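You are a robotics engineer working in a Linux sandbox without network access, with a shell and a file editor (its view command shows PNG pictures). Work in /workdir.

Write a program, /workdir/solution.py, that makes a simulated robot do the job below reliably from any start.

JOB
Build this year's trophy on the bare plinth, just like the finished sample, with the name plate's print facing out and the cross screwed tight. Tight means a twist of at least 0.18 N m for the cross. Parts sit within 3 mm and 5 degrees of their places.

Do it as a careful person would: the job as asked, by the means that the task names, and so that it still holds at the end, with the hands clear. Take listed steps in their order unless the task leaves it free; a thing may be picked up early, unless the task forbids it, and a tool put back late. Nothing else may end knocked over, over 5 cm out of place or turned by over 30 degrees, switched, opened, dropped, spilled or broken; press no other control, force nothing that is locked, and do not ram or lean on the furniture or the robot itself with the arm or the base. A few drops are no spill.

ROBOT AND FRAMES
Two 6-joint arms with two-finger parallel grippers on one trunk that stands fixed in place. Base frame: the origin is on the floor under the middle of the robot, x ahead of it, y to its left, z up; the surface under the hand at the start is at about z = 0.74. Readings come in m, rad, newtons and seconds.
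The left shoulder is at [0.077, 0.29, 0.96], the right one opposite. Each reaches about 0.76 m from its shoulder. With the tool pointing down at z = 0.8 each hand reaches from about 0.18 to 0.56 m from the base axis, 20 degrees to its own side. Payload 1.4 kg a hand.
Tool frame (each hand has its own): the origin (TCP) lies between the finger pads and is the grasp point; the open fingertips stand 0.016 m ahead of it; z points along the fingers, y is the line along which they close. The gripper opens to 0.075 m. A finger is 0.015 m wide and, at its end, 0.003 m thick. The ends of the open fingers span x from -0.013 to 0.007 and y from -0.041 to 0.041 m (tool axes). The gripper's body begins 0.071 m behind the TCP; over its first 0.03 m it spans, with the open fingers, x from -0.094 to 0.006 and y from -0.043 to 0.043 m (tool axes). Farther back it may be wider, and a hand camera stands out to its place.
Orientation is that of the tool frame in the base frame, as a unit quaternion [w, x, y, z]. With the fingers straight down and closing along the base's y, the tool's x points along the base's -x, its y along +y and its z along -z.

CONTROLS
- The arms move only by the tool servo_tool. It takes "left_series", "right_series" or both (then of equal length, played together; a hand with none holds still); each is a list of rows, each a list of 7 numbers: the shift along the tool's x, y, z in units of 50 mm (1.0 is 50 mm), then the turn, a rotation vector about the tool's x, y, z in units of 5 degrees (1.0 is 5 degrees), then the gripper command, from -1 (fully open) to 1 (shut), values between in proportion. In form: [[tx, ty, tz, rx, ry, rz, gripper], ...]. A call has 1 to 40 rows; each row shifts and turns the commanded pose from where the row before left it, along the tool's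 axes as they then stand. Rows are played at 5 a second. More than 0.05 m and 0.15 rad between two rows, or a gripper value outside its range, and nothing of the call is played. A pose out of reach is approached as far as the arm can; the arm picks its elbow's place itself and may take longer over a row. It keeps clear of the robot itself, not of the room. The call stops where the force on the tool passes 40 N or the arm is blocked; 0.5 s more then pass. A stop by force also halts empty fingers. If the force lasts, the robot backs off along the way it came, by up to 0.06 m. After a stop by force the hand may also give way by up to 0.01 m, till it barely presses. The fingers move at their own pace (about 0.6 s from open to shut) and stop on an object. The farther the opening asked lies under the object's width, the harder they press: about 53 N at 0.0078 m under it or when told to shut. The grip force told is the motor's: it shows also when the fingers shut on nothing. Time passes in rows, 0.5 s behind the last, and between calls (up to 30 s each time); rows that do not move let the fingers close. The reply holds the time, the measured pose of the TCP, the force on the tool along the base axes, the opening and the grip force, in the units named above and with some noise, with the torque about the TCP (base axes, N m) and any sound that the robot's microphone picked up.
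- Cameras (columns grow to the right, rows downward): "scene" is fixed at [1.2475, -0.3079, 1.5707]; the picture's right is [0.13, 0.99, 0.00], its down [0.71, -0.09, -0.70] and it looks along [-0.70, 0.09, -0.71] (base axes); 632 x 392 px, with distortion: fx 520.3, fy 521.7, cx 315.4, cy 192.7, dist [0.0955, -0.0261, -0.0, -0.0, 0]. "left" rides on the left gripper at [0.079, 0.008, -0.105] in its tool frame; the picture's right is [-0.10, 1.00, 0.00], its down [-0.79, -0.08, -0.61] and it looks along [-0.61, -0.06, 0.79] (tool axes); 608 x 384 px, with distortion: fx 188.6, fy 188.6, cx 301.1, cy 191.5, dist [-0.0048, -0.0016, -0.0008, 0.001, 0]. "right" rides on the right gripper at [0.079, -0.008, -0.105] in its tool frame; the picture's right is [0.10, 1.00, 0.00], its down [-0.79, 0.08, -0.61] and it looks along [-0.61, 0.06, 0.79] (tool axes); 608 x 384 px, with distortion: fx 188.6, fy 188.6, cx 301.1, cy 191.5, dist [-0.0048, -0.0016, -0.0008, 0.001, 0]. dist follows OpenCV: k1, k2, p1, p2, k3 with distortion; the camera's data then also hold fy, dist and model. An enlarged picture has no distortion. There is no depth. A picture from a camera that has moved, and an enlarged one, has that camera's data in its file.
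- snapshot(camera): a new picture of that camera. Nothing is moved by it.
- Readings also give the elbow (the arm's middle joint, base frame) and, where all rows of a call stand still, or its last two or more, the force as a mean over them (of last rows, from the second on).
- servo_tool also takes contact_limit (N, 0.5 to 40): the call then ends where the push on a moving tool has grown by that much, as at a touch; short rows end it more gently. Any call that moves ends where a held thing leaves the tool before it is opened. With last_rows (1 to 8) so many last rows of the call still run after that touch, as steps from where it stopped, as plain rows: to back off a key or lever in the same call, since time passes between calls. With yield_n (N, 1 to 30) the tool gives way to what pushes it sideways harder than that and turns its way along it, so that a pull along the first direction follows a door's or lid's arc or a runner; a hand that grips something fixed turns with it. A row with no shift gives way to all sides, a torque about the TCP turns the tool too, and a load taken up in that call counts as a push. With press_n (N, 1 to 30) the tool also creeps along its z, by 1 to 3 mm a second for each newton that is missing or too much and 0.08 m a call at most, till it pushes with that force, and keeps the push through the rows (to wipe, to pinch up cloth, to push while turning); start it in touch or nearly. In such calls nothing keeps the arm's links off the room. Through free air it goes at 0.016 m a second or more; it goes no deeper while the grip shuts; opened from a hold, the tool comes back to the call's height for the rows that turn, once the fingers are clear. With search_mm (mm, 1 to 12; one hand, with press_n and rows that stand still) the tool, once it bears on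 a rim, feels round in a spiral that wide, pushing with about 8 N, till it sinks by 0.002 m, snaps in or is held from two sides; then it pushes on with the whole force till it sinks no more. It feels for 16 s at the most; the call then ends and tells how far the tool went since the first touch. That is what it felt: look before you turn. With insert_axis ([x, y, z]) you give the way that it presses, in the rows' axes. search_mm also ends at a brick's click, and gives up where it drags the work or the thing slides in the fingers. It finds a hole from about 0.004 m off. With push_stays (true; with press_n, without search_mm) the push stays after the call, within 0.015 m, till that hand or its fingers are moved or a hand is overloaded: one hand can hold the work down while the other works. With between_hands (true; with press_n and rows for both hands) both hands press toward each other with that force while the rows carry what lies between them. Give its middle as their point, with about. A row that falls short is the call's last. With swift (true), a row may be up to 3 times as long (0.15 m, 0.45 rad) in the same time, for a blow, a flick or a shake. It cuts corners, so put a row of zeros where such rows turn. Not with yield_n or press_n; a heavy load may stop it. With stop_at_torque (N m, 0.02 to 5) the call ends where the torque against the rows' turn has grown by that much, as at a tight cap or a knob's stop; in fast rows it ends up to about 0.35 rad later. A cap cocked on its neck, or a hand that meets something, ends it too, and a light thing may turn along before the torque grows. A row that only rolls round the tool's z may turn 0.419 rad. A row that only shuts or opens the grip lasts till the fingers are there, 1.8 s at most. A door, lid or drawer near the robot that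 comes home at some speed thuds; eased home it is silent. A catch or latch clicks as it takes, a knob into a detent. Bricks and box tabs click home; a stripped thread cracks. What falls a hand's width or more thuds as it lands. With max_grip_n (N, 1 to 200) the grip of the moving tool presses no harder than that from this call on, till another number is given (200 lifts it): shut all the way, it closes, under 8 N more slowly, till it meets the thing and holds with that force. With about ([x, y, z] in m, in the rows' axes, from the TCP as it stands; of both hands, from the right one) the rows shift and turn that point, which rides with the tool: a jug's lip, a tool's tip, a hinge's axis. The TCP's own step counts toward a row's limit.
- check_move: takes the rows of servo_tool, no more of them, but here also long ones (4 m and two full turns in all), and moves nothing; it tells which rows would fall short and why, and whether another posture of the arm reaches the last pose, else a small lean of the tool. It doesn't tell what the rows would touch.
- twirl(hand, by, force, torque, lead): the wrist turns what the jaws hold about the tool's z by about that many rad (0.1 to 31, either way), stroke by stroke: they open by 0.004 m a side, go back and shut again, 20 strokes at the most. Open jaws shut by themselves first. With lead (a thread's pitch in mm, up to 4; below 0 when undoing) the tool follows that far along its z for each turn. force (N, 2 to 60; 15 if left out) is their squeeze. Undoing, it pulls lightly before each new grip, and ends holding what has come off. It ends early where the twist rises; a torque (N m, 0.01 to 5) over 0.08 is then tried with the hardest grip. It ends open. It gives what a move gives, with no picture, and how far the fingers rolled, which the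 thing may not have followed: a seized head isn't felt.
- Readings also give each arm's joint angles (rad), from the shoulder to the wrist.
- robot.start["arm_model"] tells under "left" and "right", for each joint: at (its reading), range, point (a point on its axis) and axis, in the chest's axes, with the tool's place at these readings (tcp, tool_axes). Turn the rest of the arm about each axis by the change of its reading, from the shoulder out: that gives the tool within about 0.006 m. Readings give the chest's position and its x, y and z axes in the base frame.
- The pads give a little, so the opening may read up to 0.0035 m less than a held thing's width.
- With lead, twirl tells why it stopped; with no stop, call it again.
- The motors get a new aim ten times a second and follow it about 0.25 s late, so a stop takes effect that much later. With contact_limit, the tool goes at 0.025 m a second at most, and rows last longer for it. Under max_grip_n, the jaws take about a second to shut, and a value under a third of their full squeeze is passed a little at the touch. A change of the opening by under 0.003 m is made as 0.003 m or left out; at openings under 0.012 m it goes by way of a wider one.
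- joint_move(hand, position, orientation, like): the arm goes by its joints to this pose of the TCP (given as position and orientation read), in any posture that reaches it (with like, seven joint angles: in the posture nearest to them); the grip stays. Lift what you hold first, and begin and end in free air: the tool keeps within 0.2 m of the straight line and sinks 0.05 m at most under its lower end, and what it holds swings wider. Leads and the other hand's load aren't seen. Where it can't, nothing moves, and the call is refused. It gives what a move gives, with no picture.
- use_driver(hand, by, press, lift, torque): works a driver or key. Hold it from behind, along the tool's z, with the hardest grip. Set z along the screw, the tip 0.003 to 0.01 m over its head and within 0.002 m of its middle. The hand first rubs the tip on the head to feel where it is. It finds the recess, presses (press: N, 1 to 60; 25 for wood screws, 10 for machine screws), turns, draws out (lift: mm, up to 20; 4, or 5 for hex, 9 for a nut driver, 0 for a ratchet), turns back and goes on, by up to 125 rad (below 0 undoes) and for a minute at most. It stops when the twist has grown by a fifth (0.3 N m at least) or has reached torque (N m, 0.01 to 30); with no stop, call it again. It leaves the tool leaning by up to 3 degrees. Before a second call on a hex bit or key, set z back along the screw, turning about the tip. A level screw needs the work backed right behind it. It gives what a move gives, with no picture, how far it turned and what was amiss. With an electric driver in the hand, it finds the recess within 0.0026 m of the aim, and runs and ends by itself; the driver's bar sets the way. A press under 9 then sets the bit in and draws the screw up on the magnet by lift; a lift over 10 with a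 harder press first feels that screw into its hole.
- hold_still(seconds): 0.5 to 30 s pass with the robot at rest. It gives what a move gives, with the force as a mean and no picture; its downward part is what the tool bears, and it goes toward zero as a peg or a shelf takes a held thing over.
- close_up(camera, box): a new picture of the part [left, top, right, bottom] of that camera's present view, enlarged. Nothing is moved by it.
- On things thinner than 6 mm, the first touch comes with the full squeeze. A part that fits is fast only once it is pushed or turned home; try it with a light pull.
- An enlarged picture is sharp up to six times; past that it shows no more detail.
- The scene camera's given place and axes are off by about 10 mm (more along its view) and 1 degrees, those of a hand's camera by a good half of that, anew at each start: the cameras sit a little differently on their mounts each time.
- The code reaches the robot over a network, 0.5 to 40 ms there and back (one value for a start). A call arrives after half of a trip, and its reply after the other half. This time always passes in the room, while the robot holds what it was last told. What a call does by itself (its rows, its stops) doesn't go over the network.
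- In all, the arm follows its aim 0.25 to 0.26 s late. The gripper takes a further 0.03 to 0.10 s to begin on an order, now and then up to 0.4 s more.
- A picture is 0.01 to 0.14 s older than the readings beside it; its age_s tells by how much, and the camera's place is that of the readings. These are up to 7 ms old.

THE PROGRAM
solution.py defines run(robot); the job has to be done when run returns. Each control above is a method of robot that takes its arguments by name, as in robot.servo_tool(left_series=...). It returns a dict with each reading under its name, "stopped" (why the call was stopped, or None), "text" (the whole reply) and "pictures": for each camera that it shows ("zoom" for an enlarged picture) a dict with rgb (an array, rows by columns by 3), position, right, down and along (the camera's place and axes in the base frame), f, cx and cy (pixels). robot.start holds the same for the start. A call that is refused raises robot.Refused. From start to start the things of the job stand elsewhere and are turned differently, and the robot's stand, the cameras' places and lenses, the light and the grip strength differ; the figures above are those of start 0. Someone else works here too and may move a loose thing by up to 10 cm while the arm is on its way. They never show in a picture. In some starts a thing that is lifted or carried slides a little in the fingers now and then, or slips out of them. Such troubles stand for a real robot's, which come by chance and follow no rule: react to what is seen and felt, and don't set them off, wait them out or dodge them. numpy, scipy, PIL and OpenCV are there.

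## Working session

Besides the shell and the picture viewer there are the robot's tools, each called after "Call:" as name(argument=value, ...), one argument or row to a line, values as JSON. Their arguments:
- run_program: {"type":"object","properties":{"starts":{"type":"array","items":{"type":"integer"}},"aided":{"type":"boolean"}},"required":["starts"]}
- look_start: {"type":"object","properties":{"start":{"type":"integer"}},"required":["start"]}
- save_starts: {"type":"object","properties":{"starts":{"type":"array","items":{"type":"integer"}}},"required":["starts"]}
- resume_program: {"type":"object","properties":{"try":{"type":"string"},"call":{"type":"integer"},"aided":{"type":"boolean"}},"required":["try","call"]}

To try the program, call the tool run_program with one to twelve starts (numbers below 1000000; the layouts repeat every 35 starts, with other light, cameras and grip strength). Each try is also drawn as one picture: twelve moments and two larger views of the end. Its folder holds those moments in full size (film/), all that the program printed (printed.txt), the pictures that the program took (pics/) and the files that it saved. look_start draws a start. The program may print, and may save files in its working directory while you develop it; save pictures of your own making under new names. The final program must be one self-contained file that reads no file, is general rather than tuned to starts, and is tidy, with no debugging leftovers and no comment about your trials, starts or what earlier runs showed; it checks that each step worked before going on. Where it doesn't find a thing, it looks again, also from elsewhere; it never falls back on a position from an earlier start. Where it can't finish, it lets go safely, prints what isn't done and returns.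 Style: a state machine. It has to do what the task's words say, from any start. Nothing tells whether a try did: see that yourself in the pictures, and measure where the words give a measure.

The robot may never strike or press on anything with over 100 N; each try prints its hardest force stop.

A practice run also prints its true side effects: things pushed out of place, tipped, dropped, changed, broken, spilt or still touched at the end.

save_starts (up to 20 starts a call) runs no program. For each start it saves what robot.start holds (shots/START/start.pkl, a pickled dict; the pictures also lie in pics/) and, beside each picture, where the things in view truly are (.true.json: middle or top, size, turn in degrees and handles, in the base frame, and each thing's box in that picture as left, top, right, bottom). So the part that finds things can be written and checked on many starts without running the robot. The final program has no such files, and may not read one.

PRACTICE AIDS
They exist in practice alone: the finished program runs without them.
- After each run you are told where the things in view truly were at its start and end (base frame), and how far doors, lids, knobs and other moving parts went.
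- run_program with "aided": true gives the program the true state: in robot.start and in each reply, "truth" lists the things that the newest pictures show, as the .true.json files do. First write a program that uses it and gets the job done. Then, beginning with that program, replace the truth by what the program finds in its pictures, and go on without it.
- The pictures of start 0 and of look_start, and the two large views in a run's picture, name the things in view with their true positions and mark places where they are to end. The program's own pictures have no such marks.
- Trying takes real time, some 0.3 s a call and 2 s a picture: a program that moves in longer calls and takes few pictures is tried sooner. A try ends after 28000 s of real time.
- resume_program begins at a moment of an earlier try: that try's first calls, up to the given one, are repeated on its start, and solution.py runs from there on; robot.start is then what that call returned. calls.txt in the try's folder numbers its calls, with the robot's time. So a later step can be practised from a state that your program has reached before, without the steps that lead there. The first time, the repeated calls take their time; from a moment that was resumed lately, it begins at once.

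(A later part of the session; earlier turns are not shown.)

```bash
cd /workdir && ls -la . dev bak | head -120 && wc -l dev/[a-i]_*.py dev/x_*.py && cat mk.sh
```

```text
.:
total 200
drwxr-xr-x  10 agent agent   4096 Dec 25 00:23 .
drwxr-xr-x  22 root  root    4096 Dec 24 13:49 ..
drwx------   3 agent agent   4096 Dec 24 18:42 .config
drwxr-xr-x   7 agent agent   4096 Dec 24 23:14 bak
drwxr-xr-x   2 agent agent   4096 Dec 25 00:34 dev
-rw-r--r--   1 agent agent    577 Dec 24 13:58 grid.py
-rw-r--r--   1 agent agent     94 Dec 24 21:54 l.sh
-rw-r--r--   1 agent agent   1128 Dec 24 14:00 lay.py
-rwxr-xr-x   1 agent agent    355 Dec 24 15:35 mk.sh
-rw-r--r--   1 agent agent    533 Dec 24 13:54 mont.py
-rw-r--r--   1 agent agent     98 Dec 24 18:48 p.sh
drwxr-xr-x   2 agent agent   4096 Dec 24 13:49 pics
drwxr-xr-x 103 agent agent   4096 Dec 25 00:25 runs
-rw-r--r--   1 agent agent   1010 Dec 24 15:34 sh.py
drwxr-xr-x  37 agent agent   4096 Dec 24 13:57 shots
-rw-r--r--   1 agent agent 124230 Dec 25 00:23 solution.py
drwxr-xr-x   3 agent agent   4096 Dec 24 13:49 start0
-rw-r--r--   1 agent agent    700 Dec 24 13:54 tab.py
drwxr-xr-x   2 agent agent   4096 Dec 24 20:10 v

bak:
total 28
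drwxr-xr-x  7 agent agent 4096 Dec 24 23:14 .
drwxr-xr-x 10 agent agent 4096 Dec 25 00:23 ..
drwxr-xr-x  2 agent agent 4096 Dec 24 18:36 dev_1
drwxr-xr-x  2 agent agent 4096 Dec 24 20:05 dev_2
drwxr-xr-x  2 agent agent 4096 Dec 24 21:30 dev_3
drwxr-xr-x  2 agent agent 4096 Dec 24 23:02 dev_4
drwxr-xr-x  2 agent agent 4096 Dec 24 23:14 dev_5

dev:
total 532
drwxr-xr-x  2 agent agent  4096 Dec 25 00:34 .
drwxr-xr-x 10 agent agent  4096 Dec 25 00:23 ..
-rw-r--r--  1 agent agent  2343 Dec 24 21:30 a_geo.py
-rw-r--r--  1 agent agent  1599 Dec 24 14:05 arm0.py
-rw-r--r--  1 agent agent  6395 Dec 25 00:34 b_shapes.py
-rw-r--r--  1 agent agent  2780 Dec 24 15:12 ba.py
-rw-r--r--  1 agent agent 11989 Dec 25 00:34 c_view.py
-rw-r--r--  1 agent agent   544 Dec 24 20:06 ck.py
-rw-r--r--  1 agent agent  7929 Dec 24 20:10 d_body.py
-rw-r--r--  1 agent agent  1268 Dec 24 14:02 e1.py
-rw-r--r--  1 agent agent   586 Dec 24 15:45 e10.py
-rw-r--r--  1 agent agent  1398 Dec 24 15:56 e11.py
-rw-r--r--  1 agent agent  2347 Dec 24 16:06 e12.py
-rw-r--r--  1 agent agent  1786 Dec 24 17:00 e13.py
-rw-r--r--  1 agent agent  1564 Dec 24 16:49 e14.py
-rw-r--r--  1 agent agent  3973 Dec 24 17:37 e15.py
-rw-r--r--  1 agent agent  2290 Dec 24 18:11 e16.py
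-rw-r--r--  1 agent agent  2639 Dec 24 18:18 e17.py
-rw-r--r--  1 agent agent   218 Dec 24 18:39 e18.py
-rw-r--r--  1 agent agent   823 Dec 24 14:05 e2.py
-rw-r--r--  1 agent agent   347 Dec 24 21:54 e20.py
-rw-r--r--  1 agent agent  1093 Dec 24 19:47 e21.py
-rw-r--r--  1 agent agent   928 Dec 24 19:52 e22.py
-rw-r--r--  1 agent agent  2565 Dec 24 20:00 e23.py
-rw-r--r--  1 agent agent  1336 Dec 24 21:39 e24.py
-rw-r--r--  1 agent agent  2057 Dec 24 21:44 e25.py
-rw-r--r--  1 agent agent  1412 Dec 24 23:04 e26.py
-rw-r--r--  1 agent agent  1410 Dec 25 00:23 e27.py
-rw-r--r--  1 agent agent  2149 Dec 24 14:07 e3.py
-rw-r--r--  1 agent agent  3493 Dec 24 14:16 e4.py
-rw-r--r--  1 agent agent  1224 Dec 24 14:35 e5.py
-rw-r--r--  1 agent agent  1141 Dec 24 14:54 e6.py
-rw-r--r--  1 agent agent  1263 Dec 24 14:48 e7.py
-rw-r--r--  1 agent agent  1030 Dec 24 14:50 e8.py
-rw-r--r--  1 agent agent  1691 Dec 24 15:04 e9.py
-rw-r--r--  1 agent agent 18347 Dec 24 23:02 e_arm.py
-rw-r--r--  1 agent agent   336 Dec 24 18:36 ed.py
-rw-r--r--  1 agent agent 18401 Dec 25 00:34 f_find.py
-rw-r--r--  1 agent agent 14679 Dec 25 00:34 g_plan.py
-rw-r--r--  1 agent agent 19128 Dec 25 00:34 h_sight.py
-rw-r--r--  1 agent agent 26901 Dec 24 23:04 i_job.py
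-rw-r--r--  1 agent agent  1797 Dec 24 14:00 kin0.py
-rw-r--r--  1 agent agent  5190 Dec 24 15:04 old_job.py
-rw-r--r--  1 agent agent  1078 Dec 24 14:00 t1.py
-rw-r--r--  1 agent agent  1559 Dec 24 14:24 t10.py
-rw-r--r--  1 agent agent  2142 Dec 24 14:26 t11.py
-rw-r--r--  1 agent agent   697 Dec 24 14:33 t12.py
-rw-r--r--  1 agent agent  2551 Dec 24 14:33 t13.py
-rw-r--r--  1 agent agent  1028 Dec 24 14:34 t14.py
-rw-r--r--  1 agent agent  1814 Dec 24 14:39 t15.py
-rw-r--r--  1 agent agent   711 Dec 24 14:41 t16.py
-rw-r--r--  1 agent agent   912 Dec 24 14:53 t17.py
-rw-r--r--  1 agent agent   377 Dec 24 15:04 t18.py
-rw-r--r--  1 agent agent   469 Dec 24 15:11 t19.py
-rw-r--r--  1 agent agent  1326 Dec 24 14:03 t2.py
-rw-r--r--  1 agent agent  1296 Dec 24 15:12 t20.py
-rw-r--r--  1 agent agent  1962 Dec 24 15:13 t21.py
-rw-r--r--  1 agent agent   681 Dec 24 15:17 t22.py
-rw-r--r--  1 agent agent  2137 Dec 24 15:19 t23.py
-rw-r--r--  1 agent agent   345 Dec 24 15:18 t24.py
-rw-r--r--  1 agent agent  1567 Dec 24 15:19 t25.py
-rw-r--r--  1 agent agent   937 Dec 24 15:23 t26.py
-rw-r--r--  1 agent agent   574 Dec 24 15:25 t27.py
-rw-r--r--  1 agent agent  1663 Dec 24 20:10 t28.py
-rw-r--r--  1 agent agent   927 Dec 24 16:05 t29.py
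-rw-r--r--  1 agent agent   385 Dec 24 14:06 t3.py
-rw-r--r--  1 agent agent  1615 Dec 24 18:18 t30.py
-rw-r--r--  1 agent agent  1179 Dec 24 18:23 t31.py
-rw-r--r--  1 agent agent  2085 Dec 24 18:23 t32.py
-rw-r--r--  1 agent agent  2371 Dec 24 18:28 t33.py
-rw-r--r--  1 agent agent   814 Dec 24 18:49 t34.py
-rw-r--r--  1 agent agent  1238 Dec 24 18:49 t35.py
-rw-r--r--  1 agent agent  2232 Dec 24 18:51 t36.py
-rw-r--r--  1 agent agent   736 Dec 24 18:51 t37.py
-rw-r--r--  1 agent agent   940 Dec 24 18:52 t38.py
-rw-r--r--  1 agent agent   760 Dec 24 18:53 t39.py
-rw-r--r--  1 agent agent   453 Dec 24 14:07 t4.py
-rw-r--r--  1 agent agent  2112 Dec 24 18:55 t40.py
-rw-r--r--  1 agent agent   958 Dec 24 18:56 t41.py
-rw-r--r--  1 agent agent   800 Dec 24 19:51 t42.py
-rw-r--r--  1 agent agent   467 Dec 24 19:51 t43.py
-rw-r--r--  1 agent agent   884 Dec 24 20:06 t44.py
-rw-r--r--  1 agent agent   600 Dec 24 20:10 t45.py
-rw-r--r--  1 agent agent   768 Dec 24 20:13 t46.py
-rw-r--r--  1 agent agent   673 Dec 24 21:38 t47.py
    92 dev/a_geo.py
   123 dev/b_shapes.py
   226 dev/c_view.py
   136 dev/d_body.py
   337 dev/e_arm.py
   321 dev/f_find.py
   271 dev/g_plan.py
   313 dev/h_sight.py
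   499 dev/i_job.py
    16 dev/x_common.py
    64 dev/x_dev.py
    22 dev/x_truth.py
  2420 total
#!/bin/bash
# usage: [R=checkpoint] mk.sh file...   (dev files after the library)
cd /workdir/dev && cat a_geo.py b_shapes.py c_view.py d_body.py e_arm.py f_find.py g_plan.py h_sight.py i_job.py $(for f in "$@"; do echo $f.py; done) > ../solution.py && echo "RESUME='$R'" >> ../solution.py && python3 -m py_compile ../solution.py && rm -rf ../__pycache__
```

```bash
cd /workdir && cat dev/a_geo.py dev/b_shapes.py
```

```text
from collections import Counter, namedtuple
from contextlib import suppress
from enum import Enum, auto
from functools import cached_property

import cv2
import numpy as np
from scipy.optimize import least_squares
from scipy.spatial import ConvexHull
from scipy.spatial.distance import cdist
from scipy.spatial.transform import Rotation

MM = 0.001
DEG = np.pi / 180
UP = np.array([0.0, 0.0, 1.0])


# ---------------------------------------------------------------- geometry

def turn(vector):
    """Rotation matrix of a rotation vector."""
    return cv2.Rodrigues(np.asarray(vector, float))[0]


def turn_vector(matrix):
    return Rotation.from_matrix(matrix).as_rotvec()


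def pose(rotation=None, position=(0, 0, 0)):
    result = np.eye(4)
    if rotation is not None:
        result[:3, :3] = rotation
    result[:3, 3] = position
    return result


def standing(x, y, z, yaw=0.0):
    return pose(turn([0, 0, yaw]), (x, y, z))


def inverse(frame):
    return pose(frame[:3, :3].T, -frame[:3, :3].T @ frame[:3, 3])


def apply(frame, points):
    return np.asarray(points, float) @ frame[:3, :3].T + frame[:3, 3]


def shifted(frame, shift):
    moved = np.array(frame, float)
    moved[..., :3, 3] += shift
    return moved


def unit(vector):
    return np.asarray(vector, float) / np.linalg.norm(vector)


def wrap(angle):
    return (angle + np.pi) % (2 * np.pi) - np.pi


def angle_between(a, b):
    return float(np.arccos(np.clip(unit(a) @ unit(b), -1, 1)))


def bearing(vector):
    return float(np.arctan2(vector[1], vector[0]))


def level(heading):
    return np.array([np.cos(heading), np.sin(heading), 0.0])


def leaning(heading, lean):
    """Tool axes with a level closing line and the fingers leaning from straight down toward the heading."""
    return turn([0, 0, heading]) @ turn([0, -lean, 0]) @ np.diag([-1.0, 1.0, -1.0])


def circle(radius, height, count=40):
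    angles = np.arange(count) * 2 * np.pi / count
    return np.c_[radius * np.cos(angles), radius * np.sin(angles), np.full(count, height)]


def block(xs, ys, zs):
    return np.array([[x, y, z] for x in xs for y in ys for z in zs]) * MM


def lathe(profile):
    """Convex slices of a turned shape, from (radius, height) pairs in mm."""
    return [np.vstack([circle(*a), circle(*b)]) * MM for a, b in zip(profile, profile[1:]) if b[1] > a[1]]


# ---------------------------------------------------------------- the things, in mm

class Shape:
    """A thing's convex pieces in its own frame, with z along its upright axis and the origin at its foot."""

    def __init__(self, pieces, material, details=()):
        self.pieces, self.material, self.details = pieces, material, list(details)
        self.points = np.vstack(pieces)
        low, high = self.points.min(0), self.points.max(0)
        self.corners = block(*np.c_[low, high] / MM)
        self.middle, self.radius, self.height = (low + high) / 2, high[0], high[2]
        self.weight = sum(ConvexHull(piece).volume for piece in pieces) * (2600 if material == "white" else 8000) * 9.8


class TurnedPart(Shape):
    """A part with a hole for the rod. It is pinched from a height upward, where its side is straight.

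    tilts: the angles from upright, in degrees, at which it may lie after a fall.
    """

    def __init__(self, material, pinch, profile, tilts=(90,)):
        super().__init__(lathe(profile), material, [circle(4.3, profile[-1][1]) * MM])
        self.pinch, self.tilts = pinch * MM, tilts
        self.belly = max(height * MM for radius, height in profile if radius * MM > self.radius - 0.0001)
        widest = max(radius for radius, height in profile if height >= pinch)
        self.width = 2 * widest * MM
        self.waist = (pinch + max(height for radius, height in profile if radius > widest - 0.1)) / 2 * MM


def ring(radius):
    return TurnedPart("brass", 2.5, [(radius - 1.4, 0), (radius, 1), (radius, 9), (radius - 1.4, 10)])


def bevelled(xs, ys, zs, by=0.45):
    inner = [(low + by, high - by) for low, high in (xs, ys, zs)]
    return np.vstack([block(xs, inner[1], inner[2]), block(inner[0], ys, inner[2]), block(inner[0], inner[1], zs)])


STACK = {
    "round foot": TurnedPart("white", 2.5, [(27.6, 0), (29, 0.9), (29, 9), (25.5, 9.6), (25.5, 13), (24.2, 14)], (90, 180)),
    "large ring": ring(23),
    "cone": TurnedPart("white", 18, [(20, 0), (20, 3), (18.3, 7), (16.55, 11), (15.4, 15), (14.5, 19), (14.5, 26)], (103.4, 180)),
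    "medium ring": ring(17),
    "stem": TurnedPart("white", 23, [(13, 0), (12.55, 3), (11.4, 9), (10.5, 15), (9.85, 21), (9.5, 27), (9.55, 34)], (95.8, 180)),
    "small ring": ring(12),
    "collar": TurnedPart("white", 3.5, [(12, 0), (18, 2.5), (18, 10.5), (12, 13)]),
    "neck": TurnedPart("brass", 5, [(8.5, 0), (8.5, 15)]),
    "crown": TurnedPart("white", 13, [(11.5, 0), (13.5, 8), (17.5, 16), (17.5, 24), (13, 28.5), (8, 31)], (69.4, 90, 135, 180)),
}
CROSS = Shape(lathe([(9, 0), (9, 10), (6.8, 11.5)]) + [bevelled((-4.85, 4.85), (-4.9, 4.9), (9, 39.85)),
                                                        bevelled((-14.85, 14.85), (-4.85, 4.85), (21.1, 30.85))], "brass")
PLATE = Shape([bevelled((-1.5, 1.5), (-35, 35), (0, 34), 0.2)], "gold")         # its print faces along -x
PLATE_TOP = bevelled((-1.5, 1.5), (-35, 35), (9, 34), 0.2)                      # what a slot leaves in view
SHAPES = {"name plate": PLATE, **STACK, "cross": CROSS}                         # in the order of the work
HOLDER = block((-18, 18), (-45, 45), (-3, 9))
AT_REST = {**SHAPES, "name plate": Shape([HOLDER, PLATE_TOP], "yellow", [PLATE_TOP]),
           "holder": Shape([block((0, side), (-45, 45), (-3, 9)) for side in (-18, 18)], "yellow")}

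# The plinth's frame: origin on its top face at the rod, x away from the slot.
PLINTH_HEIGHT, ROD_LENGTH, ROD_RADIUS, SLOT_X = 30 * MM, 169 * MM, 3.77 * MM, -60.17 * MM
PLINTH_BLOCK = [block((-73, 57), (-60, 60), (-29, 0))]
PLINTH_FACE = [np.vstack([block((-72.4, 56.4), (-59.4, 59.4), (0,)), block((-73, 57), (-60, 60), (-0.43,))])]
SLOT_RIM = [block((-64.77, -55.56), (-38.17, 38.17), (0, 0.01))]
SLOT = [block((-62.29, -58.05), (-35.9, 35.9), (0, 0.01))]
ROD = lathe([(3.77, 0), (3.77, 163)])
ROD_TIP = lathe([(3.86, 163), (3.86, 166.5), (3.1, 168.9)])
PLINTH_POINTS = block((-73, -8, 57), (-60, 0, 60), (0,))
STACK_HEIGHTS = dict(zip(STACK, np.cumsum([0.0] + [part.height for part in STACK.values()])))
SLOT_DEPTH = 9 * MM
CROSS_SEAT = 162 * MM       # height of the screwed-on cross above the plinth
THREAD_PITCH = 1.25 * MM
CROSS_TILT = 98 * DEG       # the cross lies on the rim of its foot and on its top


def goal_on_plinth(name):
    if name == "name plate":
        return pose(None, (SLOT_X, 0, -SLOT_DEPTH))
    return pose(None, (0, 0, CROSS_SEAT if name == "cross" else STACK_HEIGHTS[name]))


def placed(name):
    """A thing's pieces in their place on the plinth."""
    return [apply(goal_on_plinth(name), piece) for piece in SHAPES[name].pieces]


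def resting(shape, rotation):
    """The pose in which a turned shape touches a level plane, with its middle over the origin."""
    return pose(rotation, -np.r_[rotation[:2] @ shape.middle, np.min(shape.points @ rotation[2])])


def rests(name):
    """The poses in which a thing may lie at the origin of a level plane."""
    if name in STACK:
        rotations = [np.eye(3)]
    elif name == "cross":
        rotations = [turn(yaw * UP) @ turn([CROSS_TILT, 0, 0]) for yaw in np.arange(0, 360, 12) * DEG]
    else:
        rotations = [turn(yaw * UP) for yaw in np.arange(-90, 90, 10) * DEG]
    return [resting(AT_REST[name], rotation) for rotation in rotations]


def falls(name):
    """The same for a thing that has fallen, and may be tipped over or lean on something."""
    if name == "name plate":
        angles = [(0, 0), (0, 25), (0, 50), (0, 70), (0, 90), (10, 0), (90, 0), (90, 35), (90, 60), (90, 78)]
    elif name == "cross":
        angles = [(0, 0), (CROSS_TILT / DEG, 0), (0, 75), (0, 130)]
    else:
        angles = [(tilt, 0) for tilt in (0, 20, *STACK[name].tilts)]
    return [resting(SHAPES[name], turn(yaw * UP) @ turn([0, pitch * DEG, 0]) @ turn([roll * DEG, 0, 0]))
            for roll, pitch in angles for yaw in np.arange(0, 360, 360 if name in STACK and roll % 180 == 0 else 15) * DEG]


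FINGER_SECTIONS = [(16, -4.1, 2.8), (1.8, -16.8, 5.25), (-11.3, -24.6, 7.55), (-35, -38.3, 17.3), (-71, -60, 30)]


def fingers(opening):
    """Convex pieces of both fingers in the tool's frame, from sections of (z, least x, thickness)."""
    half = opening / MM / 2
    return [np.vstack([block((low, 7), (side * half, side * (half + thick)), (z,)) for z, low, thick in pair])
            for pair in zip(FINGER_SECTIONS, FINGER_SECTIONS[1:]) for side in (-1, 1)]
```

```bash
cd /workdir && cat dev/c_view.py dev/d_body.py
```

```text
# ---------------------------------------------------------------- pictures

class View:
    """An enlarged (distortion-free) picture, its lens and its material maps."""

    def __init__(self, picture, camera=None, table_colour=None):
        self.camera = camera
        self.rgb = picture["rgb"].astype(np.float32)
        self.height, self.width = self.rgb.shape[:2]
        self.focal = picture["f"]
        self.centre = np.array([picture["cx"], picture["cy"]])
        logs = np.log(cv2.GaussianBlur(self.rgb, (0, 0), 0.9) + 6.0)
        green, blue, light = logs[..., 1] - logs[..., 0], logs[..., 2] - logs[..., 1], logs[..., 1]
        reddish = (green < -0.42) & (blue > -0.5) & (logs[..., 0] > 3.7)
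        if reddish.mean() > 0.15 or table_colour is None:
            table_colour = [float(np.median(m[reddish])) for m in (green, blue, light)] if reddish.any() \
                else [-0.68, -0.12, 4.2]
        self.table_colour = table_colour
        green, blue, light = (m - c for m, c in zip((green, blue, light), table_colour))
        brass, yellow = ramp(-blue, 0.25, 0.55), ramp(-blue, 0.14, 0.26)
        grey = ramp(green, 0.17, 0.37) * (1 - brass)
        bright = ramp(light, 0.15, 0.45)
        self.maps = {"yellow": yellow, "brass": brass, "gold": ramp(-blue, 0.48, 0.62),     # gold is brass, but never wood
                     "grey": grey, "white": grey * ramp(light, 0.0, 0.3),
                     "dark": np.maximum(grey * (1 - bright), ramp(-light, 0.45, 0.8)),
                     "table": (1 - yellow) * (1 - grey)}

    @cached_property
    def over_table(self):
        """The convex outline of the table's top, which parts things at its edge from the floor beyond."""
        mask = np.zeros((self.height, self.width), np.uint8)
        top = cv2.findNonZero(np.uint8(grown(grown(self.maps["table"] > 0.8, -3), 2)))
        return (mask if top is None else cv2.fillConvexPoly(mask, cv2.convexHull(top), 1)) > 0

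    def project(self, points):
        return points[..., :2] / np.maximum(points[..., 2:], 0.005) * self.focal + self.centre

    def ray(self, pixel):
        return np.r_[(np.asarray(pixel) - self.centre) / self.focal, 1.0]

    def on_plane(self, pixel, height):
        """Where the ray through a pixel meets a level plane; far away if it does not."""
        ray = self.camera[:3, :3] @ self.ray(pixel)
        return self.camera[:3, 3] + ray * (height - self.camera[2, 3]) / min(ray[2], -0.02)

    def contains(self, pixels, margin=0.0):
        return np.all((pixels > margin) & (pixels < [self.width - 1 - margin, self.height - 1 - margin]), axis=-1)

    def across(self, image, pixels, normals, offsets):
        """Samples of an image along the normals through the pixels."""
        at = (pixels[:, None] + offsets[None, :, None] * normals[:, None]).astype(np.float32)
        return cv2.remap(image, at[..., 0], at[..., 1], cv2.INTER_LINEAR, borderMode=cv2.BORDER_REPLICATE)

    def material_edges(self, pixels, normals, material, reach):
        """Offsets at which a material ends along each normal, and how clearly it does."""
        band = int(np.clip(reach // 2, 2, 6))
        offsets = np.arange(-reach - band, reach + band) + 0.5
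        sums = np.cumsum(np.pad(self.across(self.maps[material], pixels, normals, offsets), ((0, 0), (1, 0))), 1)
        step = (2 * sums[:, band:-band] - sums[:, :-2 * band] - sums[:, 2 * band:]) / band
        places = np.arange(-reach, reach + 1)
        best = np.argmax(step * (1 - 0.3 * np.abs(places) / reach), 1)
        return places[best].astype(float), step[np.arange(len(best)), best]

    def colour_edges(self, pixels, normals, reach):
        """Sub-pixel offsets of the strongest colour step along each normal, and its clarity."""
        offsets = np.arange(-reach - 2, reach + 2.01, 0.5)
        colours = self.across(self.rgb, pixels, normals, offsets)
        smooth = (colours[:, :-2] + colours[:, 1:-1] + colours[:, 2:]) / 3
        step = np.linalg.norm(smooth[:, 4:] - smooth[:, :-4], axis=2)
        places = offsets[3:-3]
        best = 1 + np.argmax((step * (1 - 0.4 * np.abs(places) / reach))[:, 1:-1], 1)
        before, peak, after = (step[np.arange(len(best)), best + k] for k in (-1, 0, 1))
        fraction = np.clip((before - after) / np.minimum(2 * (before - 2 * peak + after), -1e-3), -1, 1)
        return places[best] + 0.5 * fraction, np.clip((peak - 4) / 16, 0, 1)


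def ramp(values, low, high):
    return np.clip((values - low) / (high - low), 0, 1).astype(np.float32)


def hull_of(view, points):
    """Indices and pixels of the convex outline of camera-frame points, with its outward normals."""
    pixels = view.project(points)
    order = cv2.convexHull(pixels.astype(np.float32), returnPoints=False, clockwise=False).ravel()
    sides = np.roll(pixels[order], -1, 0) - pixels[order]
    lengths = np.maximum(np.linalg.norm(sides, axis=1), 1e-9)
    return order, pixels[order], np.c_[sides[:, 1], -sides[:, 0]] / lengths[:, None], lengths


def within(hull, pixels, margin=0.0):
    _, corners, normals, _ = hull
    return np.all(pixels @ normals.T - np.sum(corners * normals, 1) < margin, axis=1)


def outline(view, pieces, frame, covers=(), spacing=3.0):
    """Points on the visible silhouette of a union of convex pieces (in their own frame) and their normals.

    frame takes the pieces into the camera's frame; covers are pieces that hide them, already in that frame.
    """
    hulls = [hull_of(view, apply(frame, piece)) for piece in pieces]
    points, normals, owners = [], [], []
    for index, (piece, (order, _, outward, lengths)) in enumerate(zip(pieces, hulls)):
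        ends = np.cumsum(lengths)
        at = np.arange(0.5, ends[-1], max(spacing, ends[-1] / 600))
        side = np.searchsorted(ends, at)
        share = (1 - (ends[side] - at) / lengths[side])[:, None]
        points.append(piece[order[side]] * (1 - share) + piece[np.roll(order, -1)[side]] * share)
        normals.append(outward[side])
        owners.append(np.full(len(at), index))
    points, normals, owners = np.vstack(points), np.vstack(normals), np.concatenate(owners)
    pixels = view.project(apply(frame, points))
    keep = view.contains(pixels, 3)
    for index, hull in enumerate(hulls):
        keep &= (owners == index) | ~within(hull, pixels + 0.3 * normals)
    for cover in covers:
        keep &= ~within(hull_of(view, cover), pixels, 2 + view.focal * 0.004)
    return points[keep], normals[keep]


def blobs(mask, least):
    """The mask of each connected patch that has at least so many pixels."""
    count, labels, stats, _ = cv2.connectedComponentsWithStats(mask.astype(np.uint8))
    return [labels == index for index in range(1, count) if stats[index, cv2.CC_STAT_AREA] >= least]


def grown(mask, by):
    size = 2 * abs(by) + 1
    return (cv2.dilate if by > 0 else cv2.erode)(mask.astype(np.uint8), np.ones((size, size), np.uint8)) > 0


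def filled(mask):
    """A mask without its holes."""
    mask = np.uint8(mask)
    return cv2.drawContours(mask, cv2.findContours(mask, cv2.RETR_EXTERNAL, cv2.CHAIN_APPROX_SIMPLE)[0], -1, 1, cv2.FILLED) > 0


def centroid(mask):
    moments = cv2.moments(mask.astype(np.uint8))
    return np.array([moments["m10"], moments["m01"]]) / max(moments["m00"], 1)


def silhouette(view, pieces, frame):
    mask = np.zeros((view.height, view.width), np.uint8)
    for piece in pieces:
        corners = np.clip(hull_of(view, apply(frame, piece))[1], -4000, 4000)
        cv2.fillConvexPoly(mask, np.round(corners * 8).astype(np.int32), 1, shift=3)
    return mask > 0


def sighted(view, features, frame, angle):
    """Swings a guessed pose about the camera, by at most an angle, to where its outline best meets its material.

    Returns how well it meets there, and that pose.
    """
    reach = int(np.clip(angle * view.focal, 4, 400))
    step = max(1, reach // 40)
    shifts = np.arange(-(reach // step), reach // step + 1)
    total = np.zeros((len(shifts), len(shifts)))
    for pieces, material in features:
        small = cv2.resize(view.maps[material], None, fx=1 / step, fy=1 / step, interpolation=cv2.INTER_AREA)
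        margin = len(shifts) // 2
        mask = np.zeros(np.array(small.shape) + 2 * margin, np.uint8)
        for piece in pieces:
            corners = np.clip(hull_of(view, apply(frame, piece))[1] / step + margin, -4000, 4000)
            cv2.fillConvexPoly(mask, np.round(corners * 8).astype(np.int32), 1, shift=3)
        ring = np.ones((7, 7), np.uint8)
        inner, outer = mask - cv2.erode(mask, ring), cv2.dilate(mask, ring) - mask
        template = (inner / max(inner.sum(), 1) - outer / max(outer.sum(), 1)).astype(np.float32)
        total += cv2.matchTemplate(np.pad(small - 0.5, 2 * margin), template, cv2.TM_CCORR)
    total *= 1 - 0.25 * np.hypot(*np.meshgrid(shifts, shifts)) * step / reach
    row, column = np.unravel_index(np.argmax(total), total.shape)
    middle = np.clip(view.project(apply(frame, np.vstack(features[0][0]).mean(0))), 0, [view.width, view.height])
    before, after = unit(view.ray(middle)), unit(view.ray(middle + step * shifts[[column, row]]))
    return total.max() / len(features), pose(turn(np.cross(before, after))) @ frame


class Fit:
    """A shape's pose in the camera's frame, fitted to the edges in one or more views from one place.

    features: (view, convex pieces, material or None, covers) for each outline that is to be matched.
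    spread: how far the guess may be off, along and about the shape's own axes.
    """

    def __init__(self, features, guess, spread, reaches=(24, 12, 6, -3, -2)):
        self.frame, self.support, self.error = guess, 0.0, np.inf
        self.covariance = np.diag(np.square(spread))
        change = np.zeros(6)
        for reach in reaches:
            matches = [self.match(*feature, reach) for feature in features]
            if sum(np.count_nonzero(match[-1] > 0.3) for match in matches) < 12:
                self.support = 0.0
                return
            for _ in range(4):
                slopes, misses, weights = (np.concatenate(part) for part in
                                           zip(*(self.linearise(*match) for match in matches)))
                scale = max(0.6, abs(reach) / 4)
                trust = weights / (1 + (misses / scale) ** 2) ** 2 / (2.5 * scale) ** 2
                information = (slopes.T * trust) @ slopes + np.diag(1 / np.square(spread))
                change += np.linalg.solve(information, (slopes.T * trust) @ misses - change / np.square(spread))
                self.frame = guess @ pose(turn(change[3:]), change[:3])
        self.covariance = np.linalg.inv(information)
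        close = (np.abs(misses) < 1.2) & (weights > 0.3)
        self.support = float(close.mean())
        self.error = float(np.sqrt(np.mean(misses[close] ** 2))) if close.any() else np.inf

    def match(self, view, pieces, material, covers, reach):
        """Positive reaches look for the end of the material, negative ones for the exact colour step."""
        points, normals = outline(view, pieces, self.frame, covers)
        pixels = view.project(apply(self.frame, points))
        if not len(points):
            offsets = weights = np.zeros(0)
        elif reach > 0 and material:
            offsets, weights = view.material_edges(pixels, normals, material, reach)
            weights = np.where(weights > 0.3, weights, 0.0)
        else:
            offsets, weights = view.colour_edges(pixels, normals, abs(reach))
        return view, points, normals, pixels + offsets[:, None] * normals, weights

    def linearise(self, view, points, normals, targets, weights):
        seen = apply(self.frame, points)
        depth = np.maximum(seen[:, 2:], 0.005)
        along = view.focal / depth * np.c_[normals, -np.sum(normals * seen[:, :2], 1) / depth[:, 0]]
        along = along @ self.frame[:3, :3]
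        return np.c_[along, np.cross(points, along)], np.sum((targets - view.project(seen)) * normals, 1), weights


# ---------------------------------------------------------------- the arms' geometry

MOVING = [0, 1, 3, 4, 5, 6]                    # the third of the seven listed joints is rigid
STRAIGHT = np.array([0, 0, np.pi / 2, 0, np.pi / 2, 0])      # upper arm upright, forearm and tool ahead
WIDEST = 75 * MM
PAD_POINT = np.array([3.5, 0, 12.5]) * MM      # where the pads meet a thing, in the tool's frame
FINGER_CORNERS = block((7, -5), (0,), (16,))   # the first is the lowest point of a finger that leans ahead


def spin(axis, angles):
    """Rotation matrices about one axis, for an array of angles."""
    skew = np.cross(np.eye(3), axis)
    return np.eye(3) + np.sin(angles)[..., None, None] * skew + (1 - np.cos(angles))[..., None, None] * (skew @ skew)


class Linkage:
    """Forward and inverse kinematics of one arm."""

    def __init__(self, model, chest):
        self.stand = np.eye(4)          # how the arm's mount lies off its place
        self.zero = np.array(model["at"])[MOVING]
        self.limits = np.array(model["range"])[MOVING]
        self.points = np.array(model["point"])[MOVING] + chest
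        self.axes = np.array([unit(axis) for axis in np.array(model["axis"])[MOVING]])
        self.tool = pose(Rotation.from_matrix(np.array(model["tool_axes"]).T).as_matrix(), model["tcp"] + chest)
        self.tool, self.points, self.axes = self.chain(STRAIGHT)
        self.zero = STRAIGHT
        self.base = self.points[0]
        self.wrist = np.array([self.points[4, 0], self.points[5, 1], self.points[5, 2]])
        self.wrist_in_tool = apply(inverse(self.tool), self.wrist)

    def chain(self, joints):
        """Tool pose, joint points and joint axes for one posture or an array of them."""
        joints = np.asarray(joints, float)
        rotation = np.broadcast_to(self.stand[:3, :3], joints.shape[:-1] + (3, 3))
        shift = np.broadcast_to(self.stand[:3, 3], joints.shape[:-1] + (3,))
        points, axes = [], []
        for index, (point, axis) in enumerate(zip(self.points, self.axes)):
            points.append(rotation @ point + shift)
            axes.append(rotation @ axis)
            rotation = rotation @ spin(axis, joints[..., index] - self.zero[index])
            shift = points[-1] - rotation @ point
        tool = np.zeros(joints.shape[:-1] + (4, 4))
        tool[..., :3, :] = rotation @ self.tool[:3]
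        tool[..., :3, 3] += shift
        tool[..., 3, 3] = 1
        return tool, np.stack(points, -2), np.stack(axes, -2)

    def forward(self, joints):
        return self.chain(joints)[0]

    def jacobian(self, joints, point=None):
        """Shift of a point of the hand (the TCP by default) and turn of the hand, per turn of each joint."""
        tool, points, axes = self.chain(joints)
        return np.vstack([np.cross(axes, (tool[:3, 3] if point is None else point) - points).T, axes.T])

    def backward(self, tools):
        """The elbow-up posture for one tool pose or an array of them; NaN where the arm is too short."""
        tools = inverse(self.stand) @ tools
        rotation = tools[..., :3, :3]
        wrist = rotation @ self.wrist_in_tool + tools[..., :3, 3] - self.base
        swing = np.arctan2(wrist[..., 1], wrist[..., 0])
        local = spin(UP, -swing) @ rotation
        yaw = np.arcsin(np.clip(local[..., 1, 2], -1, 1))
        pitch = np.arctan2(-local[..., 2, 2], local[..., 0, 2])
        roll = np.arctan2(-local[..., 1, 0], local[..., 1, 1])
        shoulder, upper, fore = (v[0] + 1j * v[2] for v in np.diff(self.points[:4], axis=0))
        target = (np.hypot(wrist[..., 0], wrist[..., 1]) + 1j * wrist[..., 2] - shoulder
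                  - (self.wrist[0] - self.points[3, 0]) * np.exp(-1j * pitch))
        cosine = (np.abs(target) ** 2 + abs(upper) ** 2 - abs(fore) ** 2) / (2 * np.abs(target) * abs(upper))
        rise = np.angle(target) + np.arccos(np.where(np.abs(cosine) < 0.995, cosine, np.nan))
        first = np.angle(upper) - rise
        second = np.angle(fore) - np.angle(target - abs(upper) * np.exp(1j * rise))
        turns = np.stack([swing, first, second - first, pitch - second, yaw, -roll], -1)
        return STRAIGHT + turns * np.sign(self.axes[np.arange(6), [2, 1, 1, 1, 2, 0]])

    def weight_torques(self, joints, load=None):
        """Roughly the torque about each joint of the arm's own weight, or else of a load between the pads."""
        tool, points, axes = self.chain(joints)
        lumps = ((10.3, points[..., 2, :], 2), (13.7, points[..., 3, :], 3), (5.4, tool[..., :3, 3], 4))
        if load is not None:
            lumps = ((load, tool[..., :3, :] @ np.r_[PAD_POINT, 1], 6),)
        return sum(np.sum(axes * np.cross(place[..., None, :] - points, -weight * UP), -1) * (np.arange(6) < borne_by)
                   for weight, place, borne_by in lumps)

    def slack(self, joints):
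        """How far a posture keeps from the joints' ends (rad) and from full stretch (dm); negative if out of reach."""
        margins = np.minimum(joints - self.limits[:, 0], self.limits[:, 1] - joints) - [0, 0, 0, 0, 0.3, 0]
        upper, fore = np.diff(self.points[1:4], axis=0)
        bend = angle_between(upper, fore) + joints[..., 2] - STRAIGHT[2]
        stretch = 10 * (np.linalg.norm(upper) + np.linalg.norm(fore)) * (0.995 - np.cos(bend / 2))
        return np.nan_to_num(np.minimum(margins.min(-1), stretch), nan=-1.0)


def hand_spheres(opening):
    """Spheres (tool x, y, z and radius) that fill the fingers, the gripper's body and its camera."""
    spheres = []
    for side in (-1, 1):
        for x, z in ((5, 14), (-4, 14), (4, 3), (-12, 3), (3, -12), (-22, -10), (0, -28), (-20, -28), (-36, -26),
                     (-3, -48), (-26, -48), (-52, -48), (-2, -64), (-30, -64), (-60, -64), (-86, -64)):
            radius = np.interp(z, (-64, 14), (11, 2))
            spheres.append((x, side * (opening / MM / 2 + np.interp(z, (-64, 14), (20, 2))), z, radius))
    spheres += [(x, y, -79, 16) for x in (-8, -32, -58, -82) for y in (-30, 0, 30)]
    spheres += [(-44, 0, z, 32) for z in (-115, -145, -175)] + [(-82, 0, -103, 16)]
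    spheres += [(x, 0, -124, 9) for x in (0, 15, 30, 45, 60)] + [(88, y, -124, 17) for y in (-7, 7)]
    return np.array(spheres) * MM


def arm_spheres(linkage, joints, opening, load=None):
    """Centres (one set for each posture) and radii of spheres that fill the hand, its load and the arm."""
    tool, points, axes = linkage.chain(np.atleast_2d(joints))
    local = hand_spheres(opening) if load is None else np.vstack([hand_spheres(opening), load])
    centres = [local[:, :3] @ tool[:, :3, :3].swapaxes(1, 2) + tool[:, None, :3, 3]]
    outward = axes[:, 4] * np.sign(linkage.axes[4, 2])
    centres.append(np.stack([points[:, 4] + 0.022 * outward, points[:, 3] + 0.02 * outward], 1))
    for start, end, shares in ((3, 2, (0.2, 0.4, 0.6, 0.8, 1.0)), (2, 1, (0.3, 0.55))):
        centres.append(np.stack([points[:, start] + s * (points[:, end] - points[:, start]) for s in shares], 1))
    return np.concatenate(centres, 1), np.r_[local[:, 3], 0.052, 0.056, np.full(7, 0.05)]


def prism(x, y, top, length=0.0, width=0.0, yaw=0.0, radius=0.0):
    """An upright obstacle: a box, a cylinder or a box with round corners."""
    return np.array([x, y, top, length / 2, width / 2, yaw, radius])


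def distances(prisms, centres):
    """Distance of each centre to the nearest prism."""
    x, y, top, half_length, half_width, yaw, radius = np.asarray(prisms).T
    dx, dy = centres[..., 0, None] - x, centres[..., 1, None] - y
    along = np.abs(dx * np.cos(yaw) + dy * np.sin(yaw)) - half_length
    across = np.abs(dy * np.cos(yaw) - dx * np.sin(yaw)) - half_width
    side = np.hypot(np.maximum(along, 0), np.maximum(across, 0)) + np.minimum(np.maximum(along, across), 0) - radius
    above = centres[..., 2, None] - top
    return (np.hypot(np.maximum(side, 0), np.maximum(above, 0)) + np.minimum(np.maximum(side, above), 0)).min(-1)
```

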